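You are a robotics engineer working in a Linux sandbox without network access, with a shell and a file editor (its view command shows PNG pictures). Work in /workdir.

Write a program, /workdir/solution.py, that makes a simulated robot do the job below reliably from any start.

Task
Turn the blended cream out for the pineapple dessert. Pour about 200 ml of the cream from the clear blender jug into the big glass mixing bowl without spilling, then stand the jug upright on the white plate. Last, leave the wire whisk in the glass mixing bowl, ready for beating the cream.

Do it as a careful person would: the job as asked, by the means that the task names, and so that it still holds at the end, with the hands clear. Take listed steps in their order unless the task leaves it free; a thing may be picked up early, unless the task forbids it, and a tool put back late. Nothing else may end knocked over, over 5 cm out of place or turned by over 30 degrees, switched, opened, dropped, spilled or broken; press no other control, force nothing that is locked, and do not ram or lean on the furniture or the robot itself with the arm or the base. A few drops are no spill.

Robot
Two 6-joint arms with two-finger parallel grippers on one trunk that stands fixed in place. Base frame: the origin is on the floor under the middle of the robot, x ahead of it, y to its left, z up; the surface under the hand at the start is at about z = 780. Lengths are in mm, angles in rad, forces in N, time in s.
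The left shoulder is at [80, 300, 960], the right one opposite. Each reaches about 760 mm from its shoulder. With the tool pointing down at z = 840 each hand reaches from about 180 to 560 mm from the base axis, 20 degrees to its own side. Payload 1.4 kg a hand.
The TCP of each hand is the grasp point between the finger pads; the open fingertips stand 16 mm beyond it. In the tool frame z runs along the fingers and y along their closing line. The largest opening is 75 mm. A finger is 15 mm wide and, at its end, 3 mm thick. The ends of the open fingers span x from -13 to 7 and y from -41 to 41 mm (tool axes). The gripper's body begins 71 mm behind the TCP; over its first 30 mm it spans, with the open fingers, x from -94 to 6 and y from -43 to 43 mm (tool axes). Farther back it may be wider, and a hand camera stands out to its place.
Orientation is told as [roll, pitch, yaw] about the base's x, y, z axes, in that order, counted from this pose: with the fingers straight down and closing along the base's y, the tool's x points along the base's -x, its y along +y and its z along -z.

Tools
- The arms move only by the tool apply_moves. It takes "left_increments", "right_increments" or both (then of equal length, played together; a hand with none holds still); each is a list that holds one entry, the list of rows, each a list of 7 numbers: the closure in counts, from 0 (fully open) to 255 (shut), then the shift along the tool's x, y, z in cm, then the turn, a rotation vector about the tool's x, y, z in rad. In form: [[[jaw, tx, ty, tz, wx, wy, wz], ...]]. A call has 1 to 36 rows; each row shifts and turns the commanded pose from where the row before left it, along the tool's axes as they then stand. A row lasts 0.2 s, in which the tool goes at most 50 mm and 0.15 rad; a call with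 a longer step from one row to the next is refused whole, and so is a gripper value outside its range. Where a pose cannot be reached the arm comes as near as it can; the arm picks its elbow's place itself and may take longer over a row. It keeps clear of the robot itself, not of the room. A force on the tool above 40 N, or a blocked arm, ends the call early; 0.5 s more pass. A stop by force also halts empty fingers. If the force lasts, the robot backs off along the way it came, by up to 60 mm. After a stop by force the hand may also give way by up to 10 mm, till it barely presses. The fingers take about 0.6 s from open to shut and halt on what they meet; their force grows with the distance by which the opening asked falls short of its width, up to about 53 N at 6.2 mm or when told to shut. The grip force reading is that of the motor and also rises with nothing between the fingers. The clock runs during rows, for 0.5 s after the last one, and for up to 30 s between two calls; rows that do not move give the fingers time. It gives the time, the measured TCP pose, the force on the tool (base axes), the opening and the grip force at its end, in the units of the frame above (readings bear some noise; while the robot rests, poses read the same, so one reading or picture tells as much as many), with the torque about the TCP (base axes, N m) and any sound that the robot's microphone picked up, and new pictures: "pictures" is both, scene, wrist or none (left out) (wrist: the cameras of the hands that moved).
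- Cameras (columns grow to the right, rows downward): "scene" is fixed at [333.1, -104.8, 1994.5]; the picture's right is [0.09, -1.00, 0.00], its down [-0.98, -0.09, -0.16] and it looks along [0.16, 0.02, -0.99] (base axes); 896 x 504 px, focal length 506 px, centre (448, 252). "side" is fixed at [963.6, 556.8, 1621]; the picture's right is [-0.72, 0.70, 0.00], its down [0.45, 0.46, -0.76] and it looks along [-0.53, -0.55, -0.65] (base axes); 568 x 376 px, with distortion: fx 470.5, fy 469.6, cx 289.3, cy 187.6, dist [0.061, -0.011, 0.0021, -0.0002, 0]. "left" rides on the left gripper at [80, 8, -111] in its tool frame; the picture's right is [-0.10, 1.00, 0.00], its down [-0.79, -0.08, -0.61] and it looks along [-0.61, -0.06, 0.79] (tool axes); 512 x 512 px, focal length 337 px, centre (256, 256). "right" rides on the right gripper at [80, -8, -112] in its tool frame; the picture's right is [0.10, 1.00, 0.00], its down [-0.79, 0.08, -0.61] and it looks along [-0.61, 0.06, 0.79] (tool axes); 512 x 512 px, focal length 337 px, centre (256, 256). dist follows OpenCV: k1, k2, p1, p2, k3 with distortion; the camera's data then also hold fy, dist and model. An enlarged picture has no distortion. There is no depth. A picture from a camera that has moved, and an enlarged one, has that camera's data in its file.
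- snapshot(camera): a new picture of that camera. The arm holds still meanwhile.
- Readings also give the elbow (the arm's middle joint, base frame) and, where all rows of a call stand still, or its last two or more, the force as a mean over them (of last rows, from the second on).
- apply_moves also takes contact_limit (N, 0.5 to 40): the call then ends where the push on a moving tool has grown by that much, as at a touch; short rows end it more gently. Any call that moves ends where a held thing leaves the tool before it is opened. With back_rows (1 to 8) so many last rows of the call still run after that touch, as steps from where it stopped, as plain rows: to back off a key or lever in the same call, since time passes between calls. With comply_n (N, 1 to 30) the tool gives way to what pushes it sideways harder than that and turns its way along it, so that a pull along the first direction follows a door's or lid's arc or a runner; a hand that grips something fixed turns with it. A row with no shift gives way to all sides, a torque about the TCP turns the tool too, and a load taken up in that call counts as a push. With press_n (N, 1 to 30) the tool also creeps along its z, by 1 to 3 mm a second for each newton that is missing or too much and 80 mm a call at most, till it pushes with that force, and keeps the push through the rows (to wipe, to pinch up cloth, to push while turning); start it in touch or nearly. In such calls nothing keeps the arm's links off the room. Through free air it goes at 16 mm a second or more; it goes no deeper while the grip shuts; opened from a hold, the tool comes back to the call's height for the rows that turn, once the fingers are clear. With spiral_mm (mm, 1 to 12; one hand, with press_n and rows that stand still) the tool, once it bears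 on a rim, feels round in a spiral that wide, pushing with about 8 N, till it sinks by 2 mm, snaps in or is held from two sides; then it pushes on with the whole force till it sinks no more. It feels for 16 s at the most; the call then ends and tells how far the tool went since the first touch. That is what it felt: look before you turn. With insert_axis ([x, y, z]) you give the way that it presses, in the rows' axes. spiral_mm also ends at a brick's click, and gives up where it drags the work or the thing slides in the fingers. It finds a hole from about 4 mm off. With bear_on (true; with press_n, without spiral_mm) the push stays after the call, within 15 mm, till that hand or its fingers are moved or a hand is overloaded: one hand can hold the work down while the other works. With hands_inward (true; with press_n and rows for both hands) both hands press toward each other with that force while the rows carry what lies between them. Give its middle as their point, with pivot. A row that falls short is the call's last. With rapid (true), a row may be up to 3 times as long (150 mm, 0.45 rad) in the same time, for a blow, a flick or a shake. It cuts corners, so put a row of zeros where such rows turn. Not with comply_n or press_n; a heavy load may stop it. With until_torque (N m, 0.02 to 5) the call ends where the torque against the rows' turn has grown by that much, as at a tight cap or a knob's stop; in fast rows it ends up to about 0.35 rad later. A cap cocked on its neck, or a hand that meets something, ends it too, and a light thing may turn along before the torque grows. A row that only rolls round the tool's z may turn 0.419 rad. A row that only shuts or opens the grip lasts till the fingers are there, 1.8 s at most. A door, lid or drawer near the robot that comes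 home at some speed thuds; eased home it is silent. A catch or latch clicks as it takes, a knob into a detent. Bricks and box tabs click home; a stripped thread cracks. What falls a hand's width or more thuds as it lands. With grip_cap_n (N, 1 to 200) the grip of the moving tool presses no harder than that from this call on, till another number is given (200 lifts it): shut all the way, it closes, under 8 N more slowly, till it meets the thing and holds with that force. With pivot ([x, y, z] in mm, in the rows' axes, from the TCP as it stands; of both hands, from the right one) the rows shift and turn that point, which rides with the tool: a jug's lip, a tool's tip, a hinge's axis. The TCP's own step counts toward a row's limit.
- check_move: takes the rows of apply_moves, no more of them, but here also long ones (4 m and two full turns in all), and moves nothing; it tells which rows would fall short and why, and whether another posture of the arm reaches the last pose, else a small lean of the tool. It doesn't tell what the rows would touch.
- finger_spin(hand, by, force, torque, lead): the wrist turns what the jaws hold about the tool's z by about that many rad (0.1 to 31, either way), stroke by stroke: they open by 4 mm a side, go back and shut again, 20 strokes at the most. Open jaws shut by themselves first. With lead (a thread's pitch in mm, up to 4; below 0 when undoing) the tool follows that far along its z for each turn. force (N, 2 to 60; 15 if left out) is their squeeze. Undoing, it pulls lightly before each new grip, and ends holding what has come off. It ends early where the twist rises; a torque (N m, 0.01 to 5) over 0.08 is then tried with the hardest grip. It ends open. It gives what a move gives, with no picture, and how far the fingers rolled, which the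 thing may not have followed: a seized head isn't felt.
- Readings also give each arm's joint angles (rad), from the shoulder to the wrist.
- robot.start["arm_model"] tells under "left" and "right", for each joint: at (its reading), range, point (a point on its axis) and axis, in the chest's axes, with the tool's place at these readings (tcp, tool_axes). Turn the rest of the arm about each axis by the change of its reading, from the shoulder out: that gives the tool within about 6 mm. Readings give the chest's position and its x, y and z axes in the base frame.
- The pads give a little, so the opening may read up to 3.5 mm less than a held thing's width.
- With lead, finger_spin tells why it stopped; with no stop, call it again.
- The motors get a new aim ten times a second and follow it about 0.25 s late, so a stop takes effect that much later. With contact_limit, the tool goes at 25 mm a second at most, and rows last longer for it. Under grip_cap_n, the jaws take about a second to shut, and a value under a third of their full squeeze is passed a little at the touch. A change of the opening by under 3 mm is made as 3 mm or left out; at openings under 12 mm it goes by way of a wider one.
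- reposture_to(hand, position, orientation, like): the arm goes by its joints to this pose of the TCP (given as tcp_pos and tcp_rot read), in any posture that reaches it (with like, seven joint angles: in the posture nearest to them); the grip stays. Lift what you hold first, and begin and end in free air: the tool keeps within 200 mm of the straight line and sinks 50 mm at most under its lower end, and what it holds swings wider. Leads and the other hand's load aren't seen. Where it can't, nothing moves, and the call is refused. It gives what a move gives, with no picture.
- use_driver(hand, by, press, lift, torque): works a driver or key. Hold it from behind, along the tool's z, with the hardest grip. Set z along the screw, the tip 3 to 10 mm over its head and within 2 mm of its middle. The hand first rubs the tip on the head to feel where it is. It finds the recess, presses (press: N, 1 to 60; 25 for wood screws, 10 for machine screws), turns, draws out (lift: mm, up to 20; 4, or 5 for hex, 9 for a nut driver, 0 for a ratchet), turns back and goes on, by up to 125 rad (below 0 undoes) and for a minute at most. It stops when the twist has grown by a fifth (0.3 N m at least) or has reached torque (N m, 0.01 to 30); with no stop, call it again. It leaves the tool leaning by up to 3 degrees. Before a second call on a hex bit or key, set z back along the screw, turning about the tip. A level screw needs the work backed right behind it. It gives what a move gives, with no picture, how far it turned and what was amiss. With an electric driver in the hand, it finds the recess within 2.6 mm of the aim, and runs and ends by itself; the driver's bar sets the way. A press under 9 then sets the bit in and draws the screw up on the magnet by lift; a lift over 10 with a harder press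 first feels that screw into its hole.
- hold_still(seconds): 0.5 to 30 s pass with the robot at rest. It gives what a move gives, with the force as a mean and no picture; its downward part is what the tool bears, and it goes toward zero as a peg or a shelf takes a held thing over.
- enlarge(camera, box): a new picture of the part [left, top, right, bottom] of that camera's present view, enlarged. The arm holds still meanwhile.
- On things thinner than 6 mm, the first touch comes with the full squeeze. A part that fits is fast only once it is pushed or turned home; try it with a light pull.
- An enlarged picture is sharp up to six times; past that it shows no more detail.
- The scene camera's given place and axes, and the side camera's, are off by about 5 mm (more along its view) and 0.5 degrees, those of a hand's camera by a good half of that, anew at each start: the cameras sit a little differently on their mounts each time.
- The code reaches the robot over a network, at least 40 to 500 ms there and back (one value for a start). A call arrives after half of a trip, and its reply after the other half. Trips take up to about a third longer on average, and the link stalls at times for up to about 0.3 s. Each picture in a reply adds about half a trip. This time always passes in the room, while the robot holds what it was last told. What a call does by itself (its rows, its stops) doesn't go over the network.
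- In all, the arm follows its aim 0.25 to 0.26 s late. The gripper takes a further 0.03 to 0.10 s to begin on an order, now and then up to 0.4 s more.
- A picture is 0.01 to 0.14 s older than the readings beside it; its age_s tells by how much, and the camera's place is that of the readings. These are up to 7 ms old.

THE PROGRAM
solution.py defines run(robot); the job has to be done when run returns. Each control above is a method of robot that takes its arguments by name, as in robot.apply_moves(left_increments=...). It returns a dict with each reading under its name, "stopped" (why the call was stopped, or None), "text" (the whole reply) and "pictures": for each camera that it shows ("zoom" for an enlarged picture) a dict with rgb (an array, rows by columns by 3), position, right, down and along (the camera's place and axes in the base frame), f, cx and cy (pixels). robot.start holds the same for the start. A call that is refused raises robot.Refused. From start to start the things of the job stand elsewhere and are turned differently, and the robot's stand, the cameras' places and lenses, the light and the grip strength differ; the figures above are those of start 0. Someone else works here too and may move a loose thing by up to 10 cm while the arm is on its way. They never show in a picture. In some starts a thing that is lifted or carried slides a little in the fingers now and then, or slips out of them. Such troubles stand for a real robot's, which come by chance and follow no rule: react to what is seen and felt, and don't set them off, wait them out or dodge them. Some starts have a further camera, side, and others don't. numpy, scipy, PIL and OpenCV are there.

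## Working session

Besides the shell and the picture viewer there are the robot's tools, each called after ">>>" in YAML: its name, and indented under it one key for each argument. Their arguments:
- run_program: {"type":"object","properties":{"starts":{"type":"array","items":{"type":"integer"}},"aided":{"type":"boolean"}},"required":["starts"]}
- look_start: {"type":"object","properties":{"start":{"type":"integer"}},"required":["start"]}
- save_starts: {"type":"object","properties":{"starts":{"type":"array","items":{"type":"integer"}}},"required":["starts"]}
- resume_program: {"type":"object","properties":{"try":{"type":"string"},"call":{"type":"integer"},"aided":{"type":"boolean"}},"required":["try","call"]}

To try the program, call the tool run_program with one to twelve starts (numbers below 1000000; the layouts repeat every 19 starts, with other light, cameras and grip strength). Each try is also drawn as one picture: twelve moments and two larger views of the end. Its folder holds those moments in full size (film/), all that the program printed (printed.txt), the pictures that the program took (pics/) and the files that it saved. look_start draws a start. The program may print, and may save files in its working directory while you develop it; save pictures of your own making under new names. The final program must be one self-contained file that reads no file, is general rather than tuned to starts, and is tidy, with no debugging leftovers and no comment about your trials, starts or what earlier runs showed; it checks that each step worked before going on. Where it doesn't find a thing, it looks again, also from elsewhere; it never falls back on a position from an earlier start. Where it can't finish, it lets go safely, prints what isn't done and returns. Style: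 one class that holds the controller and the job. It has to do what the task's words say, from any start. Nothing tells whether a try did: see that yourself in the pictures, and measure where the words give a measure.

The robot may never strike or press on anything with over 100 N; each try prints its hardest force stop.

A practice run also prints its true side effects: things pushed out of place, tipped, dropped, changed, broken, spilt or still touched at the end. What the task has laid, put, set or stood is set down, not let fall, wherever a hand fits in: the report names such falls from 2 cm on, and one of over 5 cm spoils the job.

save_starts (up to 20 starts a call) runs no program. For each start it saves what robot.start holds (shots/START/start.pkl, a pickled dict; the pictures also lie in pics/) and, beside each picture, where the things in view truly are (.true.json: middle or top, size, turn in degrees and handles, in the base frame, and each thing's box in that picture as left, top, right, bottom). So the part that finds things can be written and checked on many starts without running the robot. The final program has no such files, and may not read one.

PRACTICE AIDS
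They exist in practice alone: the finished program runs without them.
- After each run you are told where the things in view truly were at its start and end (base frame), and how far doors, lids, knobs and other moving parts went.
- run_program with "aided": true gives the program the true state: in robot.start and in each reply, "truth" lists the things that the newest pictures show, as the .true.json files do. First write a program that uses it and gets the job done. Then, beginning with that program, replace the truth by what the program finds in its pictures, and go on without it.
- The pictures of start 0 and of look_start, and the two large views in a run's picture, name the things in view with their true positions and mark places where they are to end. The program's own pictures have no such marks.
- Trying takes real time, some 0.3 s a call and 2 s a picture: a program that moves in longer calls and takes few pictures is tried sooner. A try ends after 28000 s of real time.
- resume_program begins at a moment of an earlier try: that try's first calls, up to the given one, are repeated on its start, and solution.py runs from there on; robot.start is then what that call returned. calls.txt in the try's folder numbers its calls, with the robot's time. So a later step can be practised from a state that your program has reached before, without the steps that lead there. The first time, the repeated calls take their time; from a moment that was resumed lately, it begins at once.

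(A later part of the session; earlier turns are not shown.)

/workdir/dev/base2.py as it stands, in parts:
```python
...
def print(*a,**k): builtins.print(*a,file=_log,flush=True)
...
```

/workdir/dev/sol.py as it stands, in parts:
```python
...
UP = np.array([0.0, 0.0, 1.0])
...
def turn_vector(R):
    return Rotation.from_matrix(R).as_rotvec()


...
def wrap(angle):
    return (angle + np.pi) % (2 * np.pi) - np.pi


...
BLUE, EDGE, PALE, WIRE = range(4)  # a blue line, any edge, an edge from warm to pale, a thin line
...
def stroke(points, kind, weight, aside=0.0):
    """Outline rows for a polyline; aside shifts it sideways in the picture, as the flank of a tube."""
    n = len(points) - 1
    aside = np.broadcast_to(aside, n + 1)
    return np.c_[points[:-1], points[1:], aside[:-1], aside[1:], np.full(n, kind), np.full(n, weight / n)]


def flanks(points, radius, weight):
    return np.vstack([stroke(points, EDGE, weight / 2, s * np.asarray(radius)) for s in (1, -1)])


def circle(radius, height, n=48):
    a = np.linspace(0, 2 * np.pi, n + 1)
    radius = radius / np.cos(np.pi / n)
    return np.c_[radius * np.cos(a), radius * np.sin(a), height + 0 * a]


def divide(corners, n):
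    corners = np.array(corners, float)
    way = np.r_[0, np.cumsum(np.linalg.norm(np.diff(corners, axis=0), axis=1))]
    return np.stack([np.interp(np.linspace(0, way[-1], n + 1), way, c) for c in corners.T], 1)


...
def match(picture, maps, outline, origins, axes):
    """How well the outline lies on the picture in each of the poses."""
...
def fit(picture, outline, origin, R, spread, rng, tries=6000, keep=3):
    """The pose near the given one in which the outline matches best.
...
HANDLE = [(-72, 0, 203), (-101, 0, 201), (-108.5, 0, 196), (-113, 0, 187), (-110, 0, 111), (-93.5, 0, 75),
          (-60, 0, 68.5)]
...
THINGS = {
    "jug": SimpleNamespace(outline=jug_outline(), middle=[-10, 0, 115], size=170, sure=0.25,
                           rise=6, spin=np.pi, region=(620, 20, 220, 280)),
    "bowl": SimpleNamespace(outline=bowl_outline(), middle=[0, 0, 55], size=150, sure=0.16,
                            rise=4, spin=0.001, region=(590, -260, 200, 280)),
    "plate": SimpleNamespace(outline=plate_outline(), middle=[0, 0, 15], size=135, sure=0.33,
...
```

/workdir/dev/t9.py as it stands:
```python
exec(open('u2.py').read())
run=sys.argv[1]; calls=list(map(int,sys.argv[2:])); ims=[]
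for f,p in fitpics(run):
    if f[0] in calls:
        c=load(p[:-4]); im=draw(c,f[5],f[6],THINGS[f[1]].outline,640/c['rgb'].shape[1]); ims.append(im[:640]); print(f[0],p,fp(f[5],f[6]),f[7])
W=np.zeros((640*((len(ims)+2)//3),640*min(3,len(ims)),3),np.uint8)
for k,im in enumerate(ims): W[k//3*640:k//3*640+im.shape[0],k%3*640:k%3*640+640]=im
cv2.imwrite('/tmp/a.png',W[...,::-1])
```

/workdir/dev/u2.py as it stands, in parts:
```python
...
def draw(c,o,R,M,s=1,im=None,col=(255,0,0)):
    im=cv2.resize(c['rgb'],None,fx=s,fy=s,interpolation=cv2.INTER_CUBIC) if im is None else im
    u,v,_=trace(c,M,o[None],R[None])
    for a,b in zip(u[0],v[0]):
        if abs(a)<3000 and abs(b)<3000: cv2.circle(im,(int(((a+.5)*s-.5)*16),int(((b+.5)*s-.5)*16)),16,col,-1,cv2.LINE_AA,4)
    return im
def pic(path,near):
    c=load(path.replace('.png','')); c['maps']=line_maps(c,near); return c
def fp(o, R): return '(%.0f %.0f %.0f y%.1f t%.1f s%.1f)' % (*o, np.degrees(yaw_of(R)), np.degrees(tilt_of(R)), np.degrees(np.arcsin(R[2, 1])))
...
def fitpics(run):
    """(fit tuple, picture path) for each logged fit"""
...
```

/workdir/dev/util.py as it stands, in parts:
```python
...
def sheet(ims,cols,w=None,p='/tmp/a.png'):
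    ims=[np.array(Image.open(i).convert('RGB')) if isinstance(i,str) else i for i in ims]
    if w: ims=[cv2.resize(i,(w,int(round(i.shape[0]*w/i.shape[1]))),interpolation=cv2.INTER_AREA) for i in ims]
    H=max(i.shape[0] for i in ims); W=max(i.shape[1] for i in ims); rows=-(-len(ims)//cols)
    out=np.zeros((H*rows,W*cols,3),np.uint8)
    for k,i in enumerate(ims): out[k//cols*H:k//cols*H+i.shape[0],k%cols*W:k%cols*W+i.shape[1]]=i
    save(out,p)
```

View /tmp/a.png

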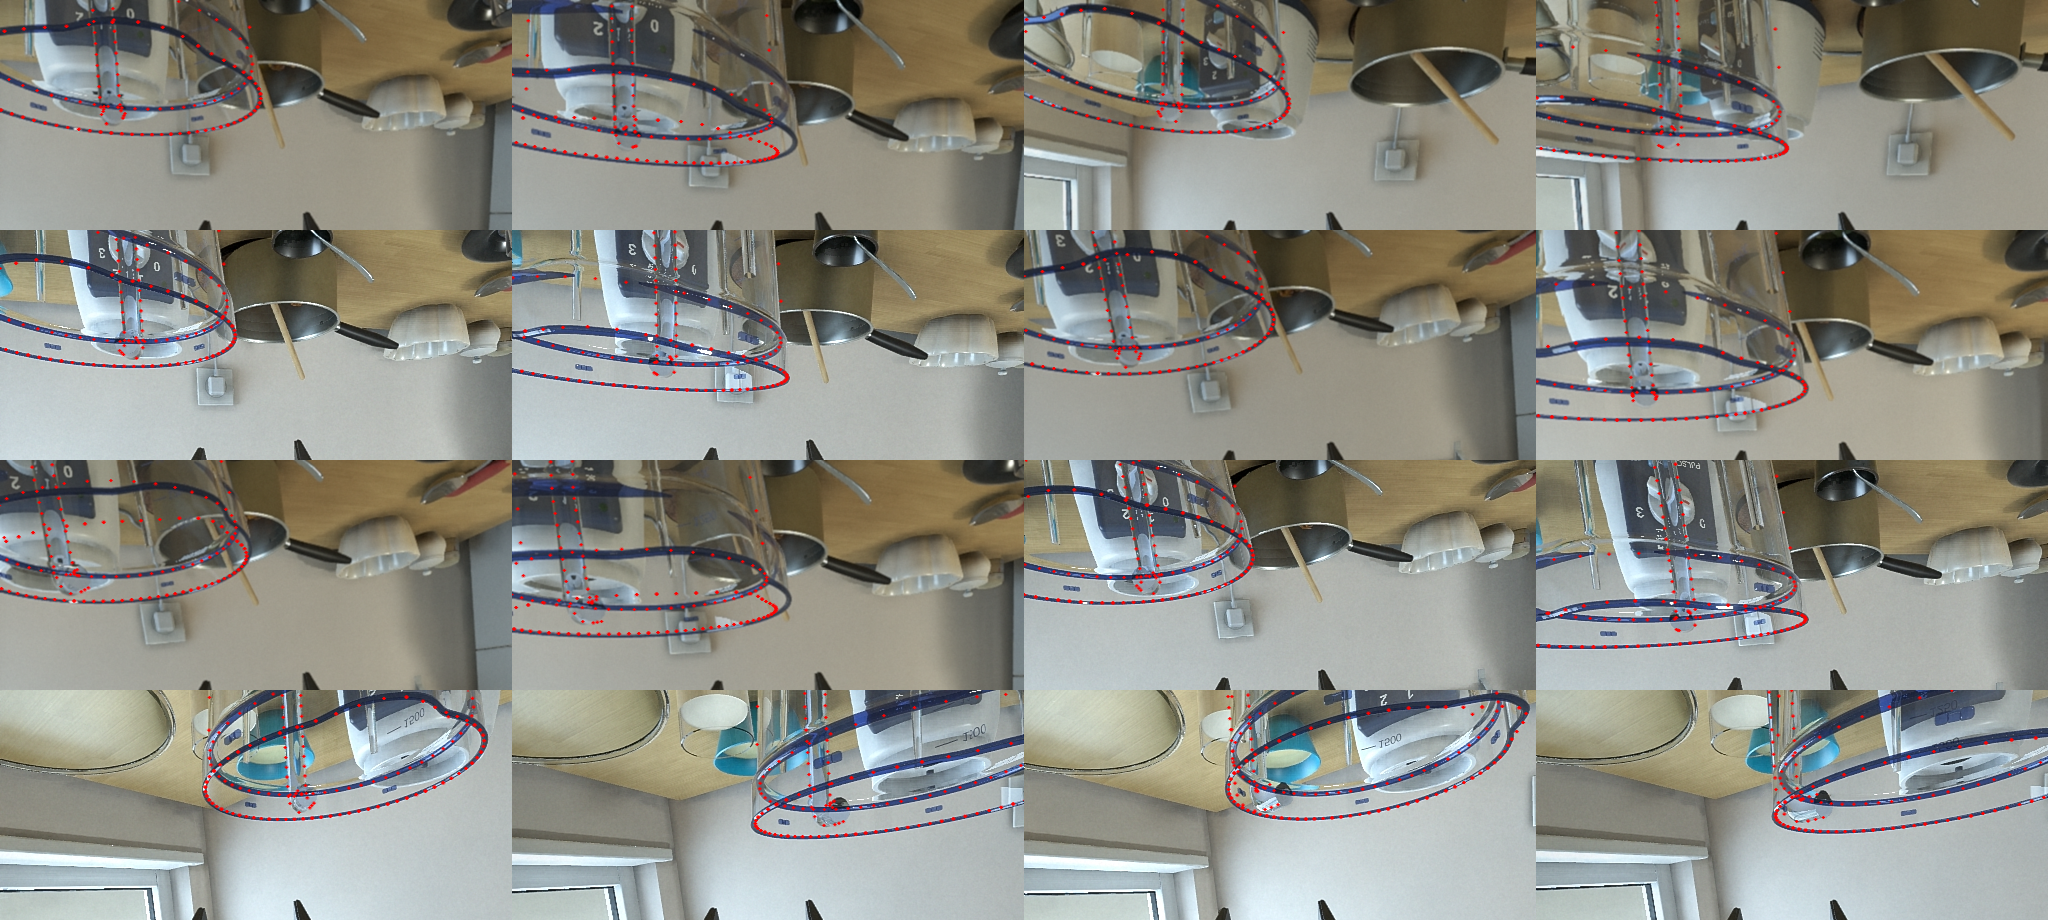

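```bash
cd /workdir/dev; cat > t11.py <<'EOF'
exec(open('u2.py').read())
L=[]
for run,calls in (('032_start30',(21,23,53,55)),('032_start7',(21,23)),('030_start30',(32,34,55,57)),('029_start7',(34,36,55,57,76,78))):
    for f,p in fitpics(run):
        if f[0] in calls: L.append((run,f,p))
def outl(wb,wr,we):
    rim = circle(73.8 + 9 * np.exp(-(wrap(np.linspace(0, 2 * np.pi, 65)) / 0.22) ** 2), 220, 64)
    return np.vstack([stroke(circle(69.8, 202.5), BLUE, wb), stroke(rim, BLUE, wr), flanks(rim,1.3,we), flanks(divide(HANDLE, 24), 8.1, 0.19),
                      flanks(divide([(0, 0, 21), (0, 0, 195)], 10), np.linspace(50, 69.5, 11), 0.07)])
ims=[]; O=[outl(.2,.55,0.),outl(.2,.35,.2)]
for run,f,p in L:
    c=pic(p,f[2]+f[3]@THINGS['jug'].middle)
    for o in O:
        out=[fit(c,o,f[2],f[3],[18,18,12,.07,.07,.07],np.random.default_rng(seed),12000,6) for seed in range(5)]
        b=max(out,key=lambda r:r.score)
        print(run,f[0],fp(b.origin,b.R),' '.join('%.2f/%.0f'%(r.score,np.linalg.norm(r.origin+r.R@[0,0,210]-b.origin-b.R@[0,0,210])) for r in out))
        if o is O[0]: ims.append(draw(c,b.origin,b.R,o,1)[:230])
sheet(ims,4)
EOF
python t11.py
```

```text
032_start30 21 (676 52 797 y175.2 t3.8 s2.2) 0.35/0 0.35/0 0.35/0 0.35/0 0.35/2
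032_start30 21 (675 52 797 y175.1 t3.8 s2.2) 0.35/0 0.35/0 0.35/0 0.35/0 0.35/0
032_start30 23 (680 60 797 y174.1 t4.2 s1.7) 0.36/0 0.35/0 0.36/0 0.36/0 0.36/0
032_start30 23 (680 60 797 y174.1 t4.2 s1.7) 0.35/0 0.35/0 0.35/0 0.35/0 0.35/0
032_start30 53 (604 182 795 y139.5 t2.8 s-2.2) 0.37/0 0.37/0 0.37/0 0.37/0 0.37/0
032_start30 53 (605 181 794 y139.2 t2.9 s-2.2) 0.36/2 0.36/1 0.36/0 0.36/1 0.35/1
032_start30 55 (601 179 794 y140.2 t2.9 s-2.2) 0.34/1 0.34/0 0.34/0 0.34/1 0.34/1
032_start30 55 (601 179 794 y140.2 t2.9 s-2.2) 0.34/0 0.34/0 0.33/0 0.34/0 0.33/0
032_start7 21 (646 -19 799 y-173.7 t2.7 s2.8) 0.36/1 0.36/0 0.36/1 0.36/0 0.36/0
032_start7 21 (649 -18 799 y-174.2 t3.0 s2.7) 0.35/0 0.35/1 0.35/0 0.35/0 0.35/0
032_start7 23 (649 -15 799 y-173.6 t2.9 s2.9) 0.40/0 0.40/0 0.40/0 0.40/0 0.40/0
032_start7 23 (648 -14 799 y-173.7 t2.8 s2.8) 0.40/0 0.40/0 0.40/0 0.40/0 0.39/0
030_start30 32 (675 51 797 y174.7 t3.8 s2.2) 0.34/0 0.34/0 0.34/1 0.34/0 0.34/0
030_start30 32 (675 51 797 y174.8 t3.7 s2.2) 0.34/0 0.34/0 0.34/0 0.34/0 0.34/0
030_start30 34 (678 59 797 y174.8 t4.0 s1.8) 0.35/0 0.35/1 0.35/0 0.35/1 0.35/1
030_start30 34 (678 59 797 y174.7 t4.0 s1.7) 0.34/0 0.34/0 0.34/2 0.34/1 0.34/0
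030_start30 55 (694 89 797 y161.1 t4.5 s0.9) 0.34/0 0.34/0 0.34/0 0.34/0 0.33/1
030_start30 55 (695 89 796 y160.9 t4.6 s0.9) 0.33/0 0.33/0 0.33/0 0.33/0 0.33/0
030_start30 57 (697 96 796 y160.7 t4.6 s0.4) 0.27/29 0.27/29 0.34/0 0.27/29 0.27/29
030_start30 57 (696 96 796 y161.0 t4.5 s0.5) 0.26/30 0.33/0 0.34/0 0.34/0 0.34/0
029_start7 34 (647 -20 797 y-174.2 t2.8 s3.0) 0.35/1 0.35/0 0.35/0 0.35/1 0.35/0
029_start7 34 (651 -19 797 y-174.8 t3.1 s2.8) 0.35/0 0.35/0 0.35/0 0.35/0 0.35/0
029_start7 36 (644 -15 798 y-172.9 t2.7 s2.7) 0.41/0 0.41/0 0.41/0 0.41/0 0.41/0
029_start7 36 (644 -15 798 y-173.2 t2.7 s2.8) 0.40/0 0.40/0 0.41/0 0.40/0 0.40/0
029_start7 55 (679 -11 798 y140.6 t3.3 s0.1) 0.45/0 0.45/0 0.45/0 0.46/0 0.46/0
029_start7 55 (680 -11 798 y140.4 t3.4 s-0.0) 0.45/0 0.45/0 0.45/0 0.45/0 0.45/0
029_start7 57 (681 -13 796 y141.7 t3.7 s0.4) 0.39/0 0.38/0 0.39/0 0.38/0 0.39/0
029_start7 57 (677 -12 797 y141.6 t3.5 s0.5) 0.37/1 0.38/0 0.38/0 0.38/0 0.38/0
029_start7 76 (677 -4 798 y108.2 t3.0 s-1.9) 0.43/0 0.43/0 0.43/0 0.43/0 0.44/0
029_start7 76 (677 -4 798 y108.0 t2.9 s-1.9) 0.43/0 0.43/0 0.43/0 0.43/0 0.43/0
029_start7 78 (676 -6 796 y114.3 t3.3 s-1.4) 0.38/0 0.38/0 0.38/0 0.38/0 0.38/0
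029_start7 78 (676 -7 796 y114.4 t3.4 s-1.4) 0.37/0 0.37/0 0.37/0 0.37/0 0.37/0
```

View /tmp/a.png

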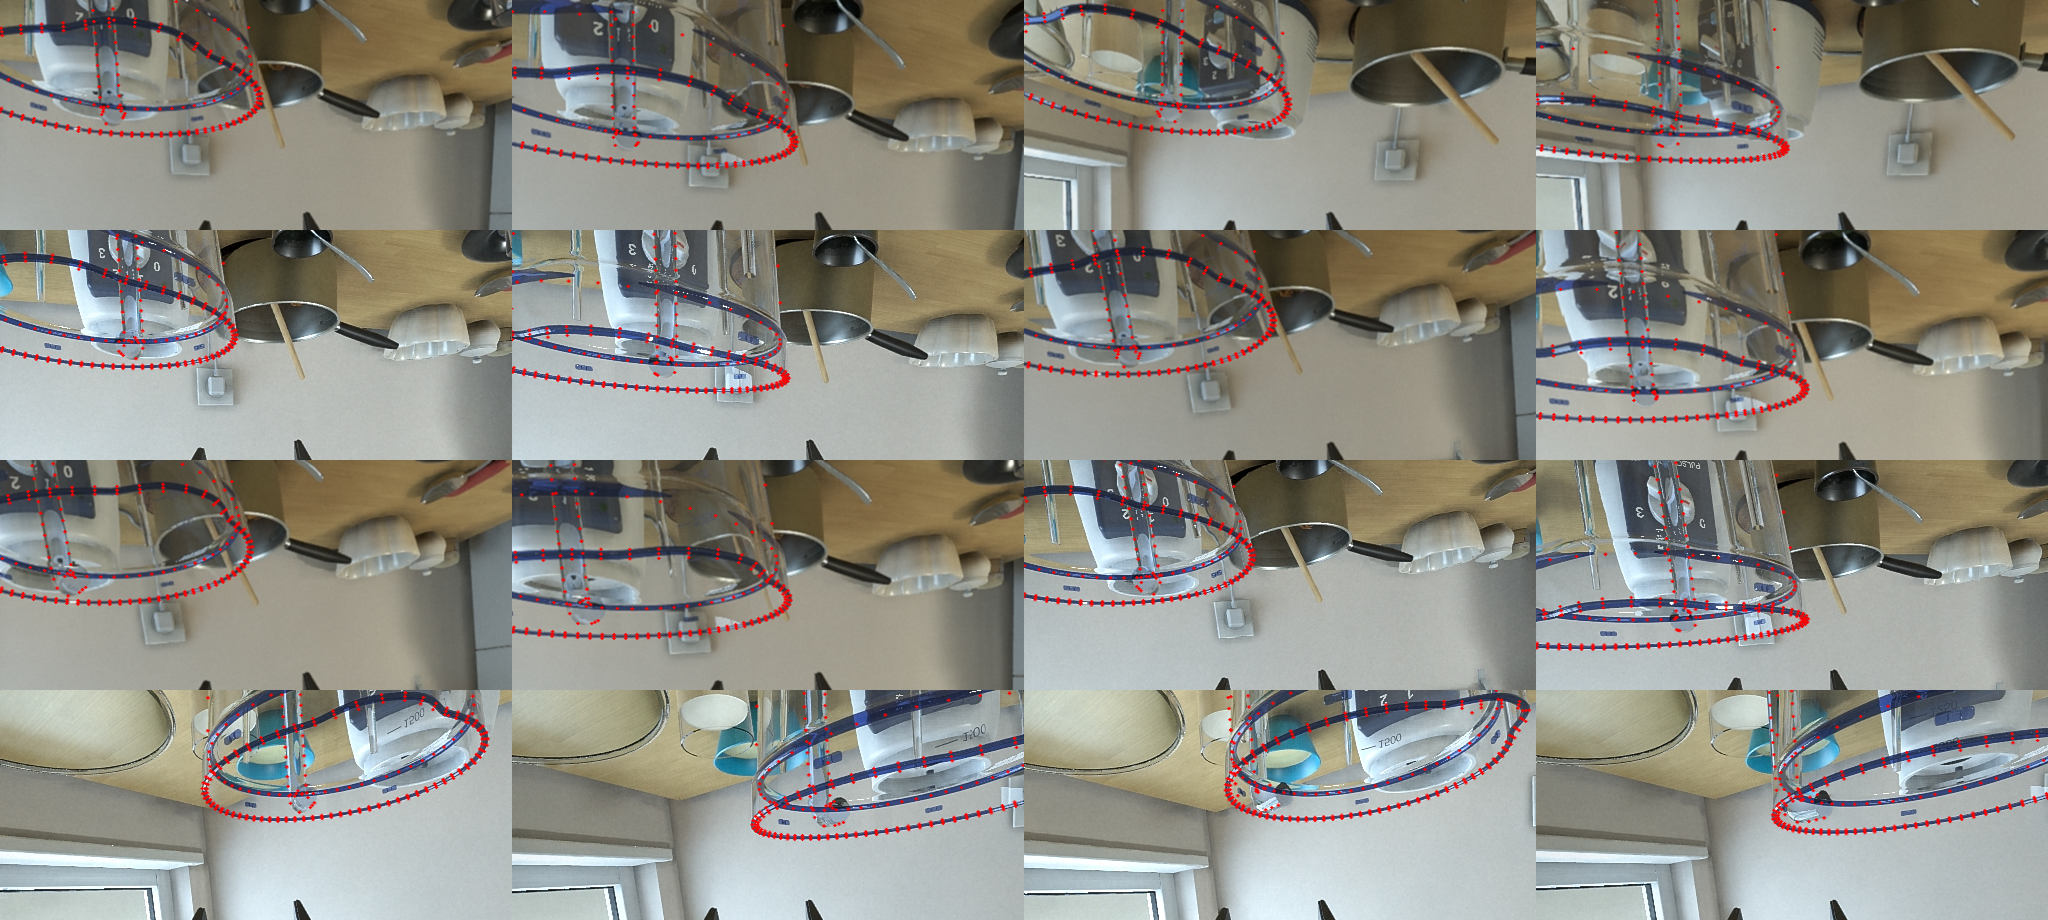

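```bash
cd /workdir/dev; cat > t12.py <<'EOF'
exec(open('u2.py').read())
rim = circle(73.8 + 9 * np.exp(-(wrap(np.linspace(0, 2 * np.pi, 65)) / 0.22) ** 2), 220, 64)
def outl(wb,wr,we,wh):
    return np.vstack([stroke(circle(69.8, 202.5), BLUE, wb), stroke(rim, BLUE, wr), stroke(rim,EDGE,we), flanks(divide(HANDLE, 24), 8.1, wh),
                      flanks(divide([(0, 0, 21), (0, 0, 195)], 10), np.linspace(50, 69.5, 11), 0.07)])
O=outl(.2,.45,.05,.25); H=flanks(divide(HANDLE, 24), 8.1, 1)
for run in sorted(glob.glob('/workdir/runs/030_*'))+sorted(glob.glob('/workdir/runs/029_*')):
    run=run.split('/')[-1]; out=[]
    for f,p in fitpics(run):
        if f[1]=='jug' and f[9]['f']<340 and f[4][0] in (18,6) and len(out)<6:
            c=pic(p,f[2]+f[3]@THINGS['jug'].middle); r=fit(c,O,f[2],f[3],f[4],rng,12000,4); g=np.array([-111,0,148])
            out.append('%.2f>%.2f d%.0f/%.0f h%.2f'%(f[7],r.score,np.linalg.norm(r.origin+r.R@g-f[5]-f[6]@g),np.degrees(np.linalg.norm(turn_vector(r.R.T@f[6]))),match(c,c['maps'][2],H,r.origin[None],r.R[None])[0]))
    print(run[:3],run[9:],' | '.join(out))
EOF
python t12.py
```

```text
030 22 0.25>0.27 d0/1 h0.30 | 0.23>0.24 d3/1 h0.34 | 0.24>0.26 d1/0 h0.31 | 0.22>0.23 d7/1 h0.28 | 0.23>0.26 d2/1 h0.30 | 0.23>0.24 d0/0 h0.33
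030 23 0.23>0.24 d1/1 h0.02 | 0.17>0.16 d7/1 h0.02 | 0.23>0.24 d2/3 h0.01 | 0.17>0.16 d4/1 h0.01 | 0.23>0.25 d1/1 h0.03 | 0.17>0.16 d1/0 h0.02
030 25 0.24>0.26 d1/1 h0.28 | 0.22>0.23 d0/0 h0.30 | 0.27>0.31 d7/3 h0.30 | 0.23>0.26 d1/1 h0.30
030 27 0.24>0.26 d1/1 h0.19 | 0.18>0.19 d1/0 h0.23 | 0.27>0.29 d2/1 h0.30 | 0.21>0.21 d2/1 h0.31
030 30 0.25>0.32 d21/5 h0.19 | 0.21>0.29 d17/4 h0.25 | 0.24>0.31 d15/4 h0.18 | 0.23>0.25 d6/2 h0.17
030 31 0.26>0.29 d0/1 h0.28 | 0.23>0.23 d0/0 h0.30 | 0.27>0.31 d3/3 h0.28 | 0.23>0.25 d0/0 h0.34
030 32 0.26>0.28 d1/0 h0.25 | 0.20>0.21 d2/0 h0.31
030 33 0.23>0.25 d1/0 h0.24 | 0.21>0.21 d1/0 h0.29 | 0.21>0.23 d1/0 h0.33 | 0.21>0.22 d2/1 h0.34
030 34 0.23>0.26 d1/1 h0.28 | 0.20>0.22 d1/1 h0.28 | 0.22>0.25 d3/1 h0.27 | 0.22>0.22 d0/0 h0.28
030 35 0.13>0.16 d19/8 h0.16 | 0.08>0.09 d1/0 h0.16 | 0.12>0.17 d19/1 h0.16 | 0.12>0.18 d19/1 h0.18 | 0.12>0.17 d20/1 h0.19 | 0.12>0.18 d6/2 h0.17
030 36 0.28>0.32 d7/2 h0.25 | 0.26>0.27 d5/1 h0.30 | 0.24>0.26 d3/0 h0.22 | 0.25>0.26 d0/0 h0.37 | 0.29>0.32 d8/3 h0.26 | 0.26>0.27 d1/1 h0.31
030 37 0.23>0.26 d1/0 h0.17 | 0.20>0.21 d1/0 h0.20 | 0.28>0.31 d4/1 h0.25 | 0.27>0.27 d0/0 h0.35
029 0 0.26>0.30 d0/0 h0.24 | 0.22>0.22 d0/0 h0.28
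029 1 
029 10 0.28>0.31 d10/2 h0.22 | 0.24>0.26 d2/1 h0.26
029 2 0.30>0.32 d4/1 h0.34 | 0.22>0.25 d5/1 h0.38 | 0.23>0.26 d3/2 h0.22 | 0.20>0.21 d1/0 h0.29 | 0.23>0.25 d1/2 h0.34 | 0.20>0.21 d0/0 h0.25
029 7 0.27>0.33 d2/0 h0.21 | 0.31>0.39 d1/0 h0.26 | 0.33>0.39 d13/7 h0.10 | 0.29>0.36 d1/0 h0.19 | 0.33>0.40 d1/0 h0.12 | 0.28>0.34 d1/0 h0.08
029 9 0.21>0.24 d1/1 h0.22 | 0.19>0.21 d0/0 h0.28 | 0.20>0.23 d3/1 h0.26 | 0.21>0.22 d1/0 h0.29
```

```bash
cd /workdir/dev; sed -n '/take_jug/,/carry/p' ../runs/030_start35/log.txt | grep -v "fit bowl\|fit plate\|fit whisk\| at \[" | head -40 | cut -c1-150; python t9.py 030_start35 $(grep "fit jug f337" ../runs/030_start35/log.txt | sed 's/^ *\[\([0-9]*\)\].*/\1/' | sed -n '3,8p')
```

```text
    [28|52s] take_jug left HANDLE_GRIPS0
      [28|52s] reach_for left HANDLE_GRIPS0
        [30] fit jug f1531 (653 32 775 y-89.7 t-0.5 s-0.0) 0.469 d [-0. -1. -5.] [-0.  -0.5 -0.1]
        [32] fit jug f337 (678 5 763 y-87.9 t-5.5 s6.0) 0.130 d [ 26.  24. -27.] [ 6.1 -5.4  1.5]
        [34] fit jug f337 (692 14 764 y-87.0 t-4.6 s5.4) 0.084 d [-8. 14. -1.] [-0.6  0.9  0.9]
        reach_for -> False
    [38] fit jug f1531 (655 29 774 y-90.1 t-0.5 s-0.0) 0.463 d [ 2.  1. -6.] [-0.  -0.5 -0.5]
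    [41|79s] take_jug left HANDLE_GRIPS0
      [41|79s] reach_for left HANDLE_GRIPS0
        [43] fit jug f1531 (655 29 774 y-90.3 t-0.3 s-0.0) 0.467 d [ 0.  0. -6.] [-0.  -0.3 -0.2]
        [45] fit jug f337 (666 35 771 y-89.7 t0.4 s1.3) 0.119 d [ -6.  11. -19.] [1.3 0.4 0.4]
        reach_for -> False
    [48] fit jug f1531 (655 29 774 y-90.3 t-0.4 s-0.1) 0.468 d [ 0.  0. -6.] [-0.1 -0.4 -0.2]
    [51|104s] take_jug left HANDLE_GRIPS0
      [51|104s] reach_for left HANDLE_GRIPS0
        [53] fit jug f1531 (655 28 774 y-90.4 t-0.5 s-0.1) 0.471 d [ 0. -0. -6.] [-0.1 -0.5 -0. ]
        [55] fit jug f337 (666 35 771 y-90.6 t0.5 s1.3) 0.120 d [ -7.  11. -19.] [ 1.3  0.5 -0.2]
        reach_for -> False
    [58] fit jug f1531 (655 29 774 y-90.3 t-0.4 s-0.1) 0.465 d [-0. -0. -6.] [-0.1 -0.4  0. ]
    [61|130s] take_jug left HANDLE_GRIPS0
      [61|130s] reach_for left HANDLE_GRIPS0
        [63] fit jug f1531 (655 29 774 y-90.3 t-0.3 s-0.1) 0.468 d [ 0.  0. -6.] [-0.1 -0.3 -0. ]
        [65] fit jug f337 (667 35 771 y-90.5 t0.2 s1.8) 0.118 d [ -6.  13. -19.] [ 1.8  0.2 -0.2]
        reach_for -> False
    [68] fit jug f1531 (655 29 774 y-90.3 t-0.3 s-0.1) 0.467 d [ 0.  0. -6.] [-0.1 -0.3 -0. ]
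    [71|156s] take_jug left HANDLE_GRIPS0
      [71|156s] reach_for left HANDLE_GRIPS0
        [73] fit jug f1531 (655 29 774 y-90.3 t-0.3 s-0.1) 0.468 d [-0.  0. -6.] [-0.1 -0.3 -0. ]
        [75] fit jug f337 (667 32 753 y-91.5 t0.9 s1.8) 0.119 d [ -3.  12. -37.] [ 1.8  0.8 -1.1]
        reach_for -> False
    [78] fit jug f1531 (654 29 774 y-90.2 t-0.4 s-0.2) 0.469 d [-0. -1. -6.] [-0.2 -0.4  0.1]
    [81|182s] take_jug left HANDLE_GRIPS0
      [81|182s] reach_for left HANDLE_GRIPS0
        [83] fit jug f1531 (655 28 774 y-90.3 t-0.5 s-0.1) 0.471 d [ 1.  1. -6.] [-0.1 -0.5 -0. ]
        [85] fit jug f337 (667 36 752 y-90.5 t0.3 s1.9) 0.134 d [ -7.  13. -38.] [ 1.9  0.3 -0.2]
        [87] fit jug f337 (673 36 750 y-90.9 t1.7 s3.1) 0.140 d [ 0.  6. -3.] [ 1.2  1.3 -0.4]
        reach_for -> True
      [91] fit jug f1531 (655 28 773 y-90.4 t-0.3 s-0.5) 0.272 d [ 1.  1. -7.] [-0.5 -0.3 -0.1]
    [91|209s] set_down [550 50 810 y-70.0 t-0.0]
      [91|209s] carry [550 50 780 y-70.0 t-0.0]
32 /workdir/runs/030_start35/pics/041_left.png (678 5 763 y-87.9 t-5.5 s6.0) 0.13013805594654076
34 /workdir/runs/030_start35/pics/044_left.png (692 14 764 y-87.0 t-4.6 s5.4) 0.08365120042328439
45 /workdir/runs/030_start35/pics/058_left.png (666 35 771 y-89.7 t0.4 s1.3) 0.11886638635960495
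55 /workdir/runs/030_start35/pics/071_left.png (666 35 771 y-90.6 t0.5 s1.3) 0.11954295657867998
65 /workdir/runs/030_start35/pics/084_left.png (667 35 771 y-90.5 t0.2 s1.8) 0.11802948724393574
75 /workdir/runs/030_start35/pics/097_left.png (667 32 753 y-91.5 t0.9 s1.8) 0.11913408441684054
```

View /tmp/a.png

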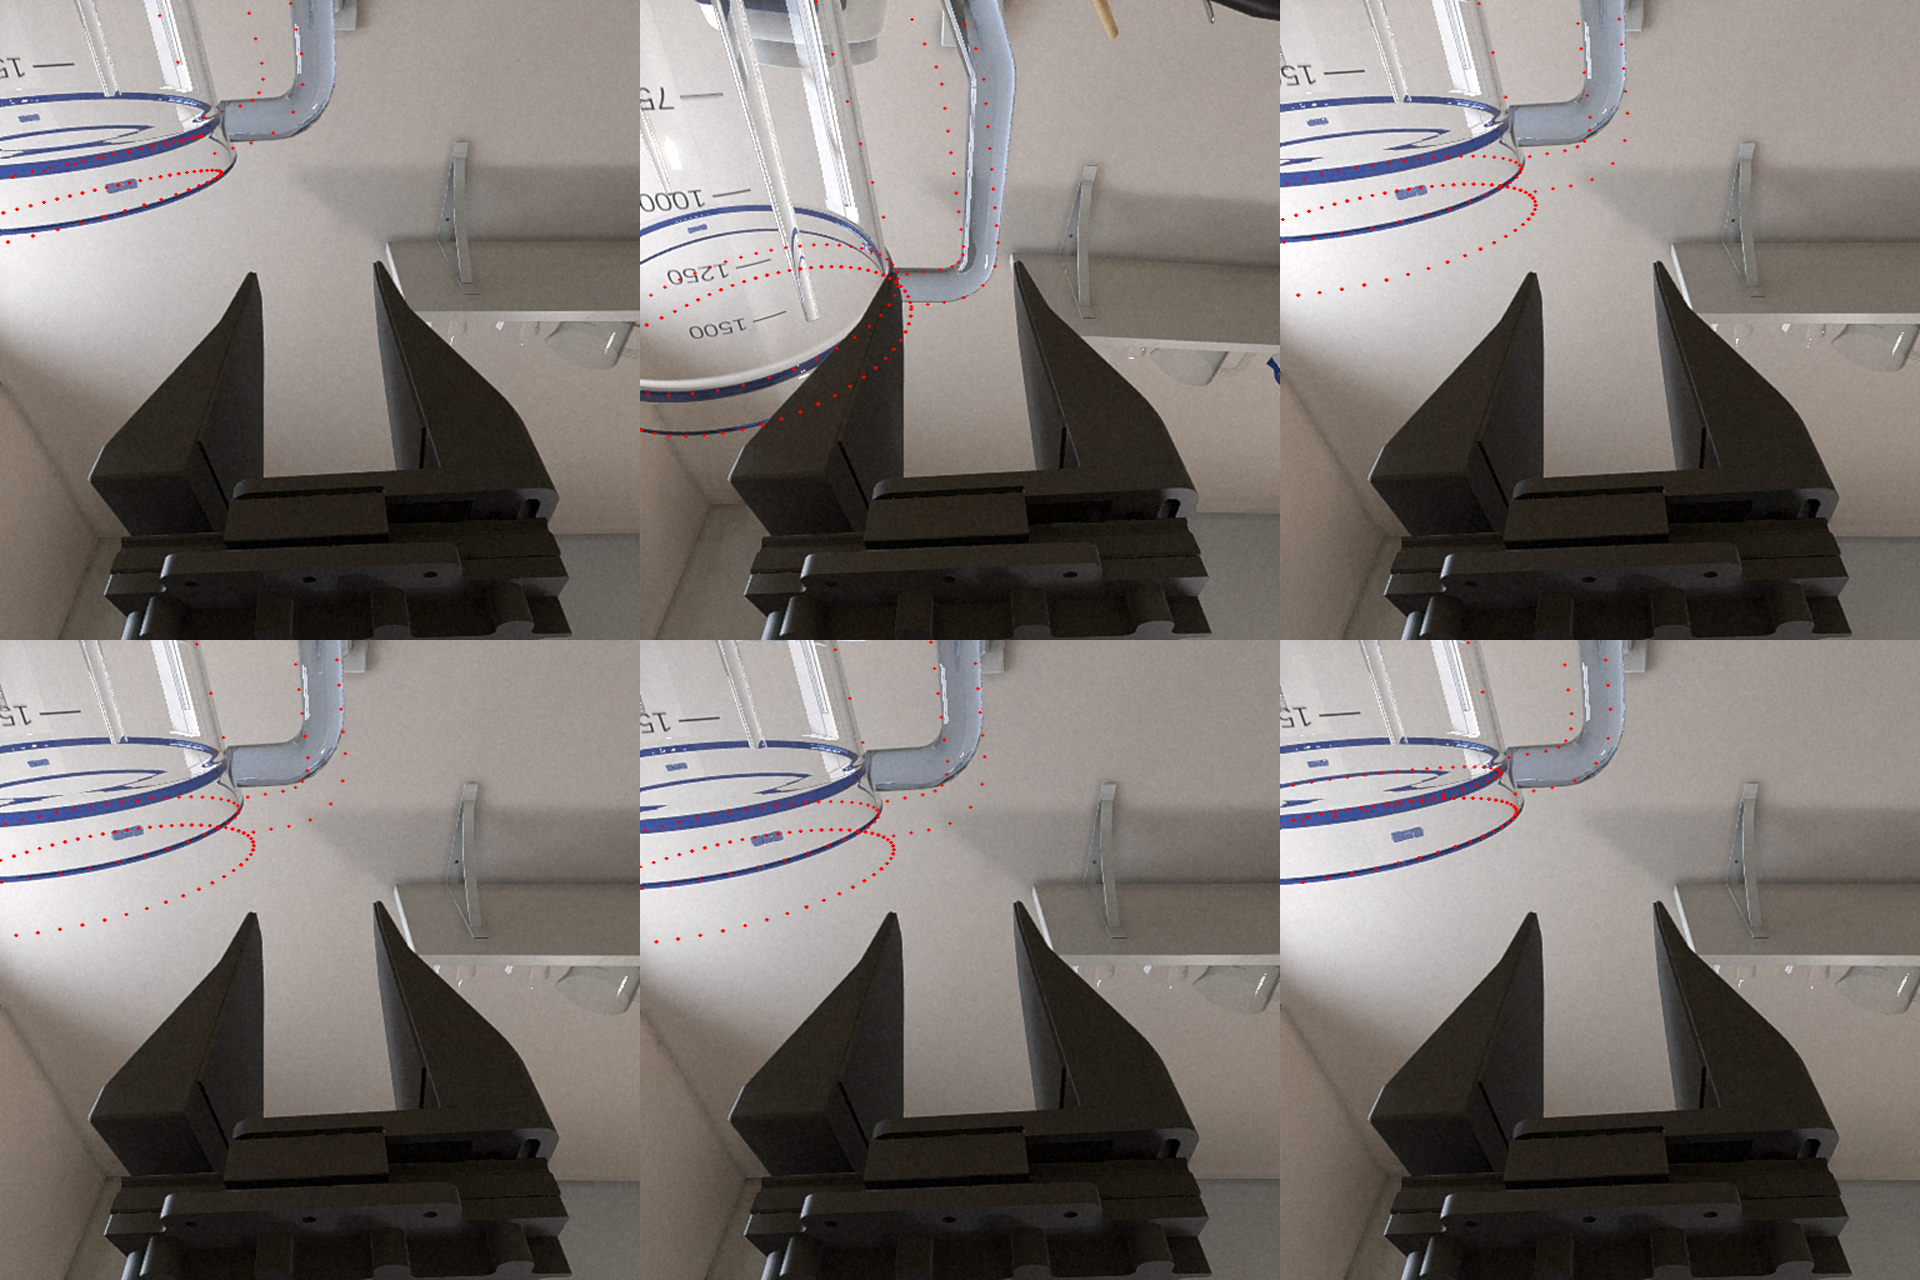

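```bash
cd /workdir/dev; cat > t13.py <<'EOF'
exec(open('u2.py').read())
rim = circle(73.8 + 9 * np.exp(-(wrap(np.linspace(0, 2 * np.pi, 65)) / 0.22) ** 2), 220, 64)
def outl(wb,wr,we,wh):
    return np.vstack([stroke(circle(69.8, 202.5), BLUE, wb), stroke(rim, BLUE, wr), stroke(rim,EDGE,we), flanks(divide(HANDLE, 24), 8.1, wh),
                      flanks(divide([(0, 0, 21), (0, 0, 195)], 10), np.linspace(50, 69.5, 11), 0.07)])
O=outl(.2,.45,.05,.25); D=[]; ims=[]
for run in sorted(glob.glob('/workdir/runs/03[02]_*'))+sorted(glob.glob('/workdir/runs/029_*')):
    run=run.split('/')[-1]; n=0
    if run=='030_start23': continue
    for f,p in fitpics(run):
        if f[1]=='jug' and f[9]['f']<340 and f[4][0]==18:
            n+=1
            if run=='030_start35' and 1<n<6: continue
            o0=f[2]-10*UP; c=pic(p,f[2]+f[3]@THINGS['jug'].middle)
            r=max((fit(c,O,o0,f[3],[25,25,25,.07,.07,.07],rng,60000,10) for _ in range(2)),key=lambda r:r.score)
            dR=r.R@f[3].T; g=np.array([-60,0,190.]); 
            D.append((run,p,f[0],o0,f[3],r.origin,r.R,r.score,c['position'],c['along'],c['right'],c['down']))
            print(run[:3],run[9:],p[-8:-4],'%.2f'%r.score,'d',(r.origin+r.R@g-o0-f[3]@g).round(),'rot',np.degrees(turn_vector(dR)).round(1),'at cam',(r.origin+dR@(c['position']-o0)-c['position']).round())
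            if run=='030_start35': ims.append(draw(c,r.origin,r.R,O,1))
pickle.dump(D,open('sights.pkl','wb')); sheet(ims,4)
EOF
python t13.py
```

```text
030 22 left 0.27 d [ 3. 12. 15.] rot [-1.3 -4.6  1.3] at cam [ 2. 10.  7.]
030 22 ight 0.27 d [ 5. 25. 28.] rot [ 4.1 -2.2 -0.1] at cam [ 7. 28. 16.]
030 22 left 0.26 d [16. 13. 16.] rot [ 2.4 -2.4  0.8] at cam [17. 12. 10.]
030 25 ight 0.26 d [-10.  -6.  12.] rot [ 3.3 -0.5 -2.6] at cam [-11.   5.   8.]
030 25 left 0.31 d [  2. -20.  24.] rot [-1.  -2.6 -3.3] at cam [ 10. -11.  15.]
030 27 ight 0.27 d [ 8. 28. 24.] rot [ 0.3 -4.9 -3.2] at cam [ 3. 35. 14.]
030 27 left 0.29 d [ 9.  3. 18.] rot [-1.7 -2.4 -2. ] at cam [11.  9. 10.]
030 30 left 0.32 d [-7. -7. 20.] rot [-2.6 -3.5  0.6] at cam [-13.  -6.   3.]
030 30 left 0.32 d [-3. -6. 21.] rot [-2.3 -4.1  0. ] at cam [-10.  -3.   1.]
030 31 ight 0.29 d [11.  8. 22.] rot [-0.7 -3.7 -1.7] at cam [11. 12. 12.]
030 31 left 0.31 d [ 2. -4.  5.] rot [-2.9 -0.5 -0.2] at cam [ 3. -6.  3.]
030 32 ight 0.29 d [7. 4. 2.] rot [ 2.8 -0.2 -1.8] at cam [ 5. 12. -2.]
030 33 ight 0.25 d [ 4. 16.  7.] rot [-0.9 -1.5  0.3] at cam [ 6. 14.  4.]
030 33 left 0.24 d [-10.  17.  24.] rot [-1.  -2.9  3.6] at cam [-3.  5. 17.]
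030 34 ight 0.26 d [-4. 13. 12.] rot [ 1.9 -1.5  0.3] at cam [-2. 14.  3.]
030 34 left 0.25 d [ 5.  8. -1.] rot [-1.9  1.   2.3] at cam [ 4. -1.  2.]
030 35 left 0.20 d [ 63.  22. -32.] rot [-1.2 -8.4 -1.4] at cam [ 73.  25. -61.]
030 35 left 0.20 d [ 54.  25. -32.] rot [-1.9 -8.9 -0.3] at cam [ 63.  24. -63.]
030 35 ight 0.25 d [-0. -1.  0.] rot [ 0.8  0.8 -2.5] at cam [-2.  8.  3.]
030 35 left 0.27 d [ 10.   3. -25.] rot [ 6.6  4.7 -3.3] at cam [ 6. 19. -9.]
030 35 left 0.19 d [ 22.  15. -19.] rot [ 0.7 -3.2 -0. ] at cam [ 25.  16. -31.]
030 36 left 0.32 d [13.  6.  4.] rot [ 3.5 -0.7 -2.3] at cam [15. 16.  5.]
030 36 ight 0.27 d [ 17.   2. -19.] rot [ 0.5  3.1 -0.6] at cam [15.  4. -9.]
030 36 left 0.32 d [9. 8. 3.] rot [ 2.5  0.7 -2.4] at cam [ 9. 18.  6.]
030 37 ight 0.27 d [-0. 18. -3.] rot [-1.2 -0.7 -4.9] at cam [-13.  27.  -1.]
030 37 left 0.31 d [ 6.  8. -1.] rot [-1.1  1.1 -0.8] at cam [ 6. 10.  2.]
032 30 left 0.33 d [-6. -6. 21.] rot [-2.6 -3.6  1. ] at cam [-12.  -7.   3.]
032 30 left 0.35 d [-8.  6. 17.] rot [-0.1 -3.5 -0.8] at cam [-11.   9.   5.]
032 30 ight 0.26 d [-12.   8.   8.] rot [ 0.8 -0.9  0.1] at cam [-11.   8.   3.]
032 7 left 0.34 d [  2. -16.  21.] rot [-2.3 -3.3  0.9] at cam [ -3. -17.   5.]
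032 7 ight 0.27 d [-3. -6. -5.] rot [ 1.3  1.9 -1.2] at cam [-7. -2. -4.]
029 0 ight 0.30 d [-3.  7. 10.] rot [2.7 0.1 1.1] at cam [-1.  6.  4.]
029 10 left 0.32 d [-11.  10.  11.] rot [-1.6 -1.6  1.9] at cam [-13.   3.   3.]
029 2 left 0.33 d [-24.  -6.  23.] rot [-2.6 -2.4  2.6] at cam [-30. -11.  12.]
029 2 ight 0.27 d [ -2.  -2. -15.] rot [-2.   1.5  2.7] at cam [ -0. -13.  -8.]
029 2 left 0.25 d [ -8. -15.  21.] rot [-8.  -0.3 10.3] at cam [ -4. -55.  24.]
029 7 left 0.34 d [  3. -16.  20.] rot [-2.5 -3.4  0.2] at cam [ -2. -13.   3.]
029 7 left 0.42 d [  3. -14.  21.] rot [-2.4 -2.3 10.7] at cam [-18. -57.   7.]
029 7 left 0.40 d [  0. -21.  20.] rot [-2.4 -2.7  4. ] at cam [-12. -33.   5.]
029 7 ight 0.29 d [  3. -11.  -4.] rot [1.  1.  1.6] at cam [  3. -16.  -1.]
029 7 left 0.30 d [-17. -10.  19.] rot [-4.  -1.3  1.1] at cam [-16. -16.  13.]
029 9 ight 0.24 d [ 11.  20. -10.] rot [-0.2  1.7 -0.4] at cam [10. 21. -4.]
029 9 left 0.23 d [-2. 12.  2.] rot [-6.4  2.   1.2] at cam [-4.  4.  4.]
```

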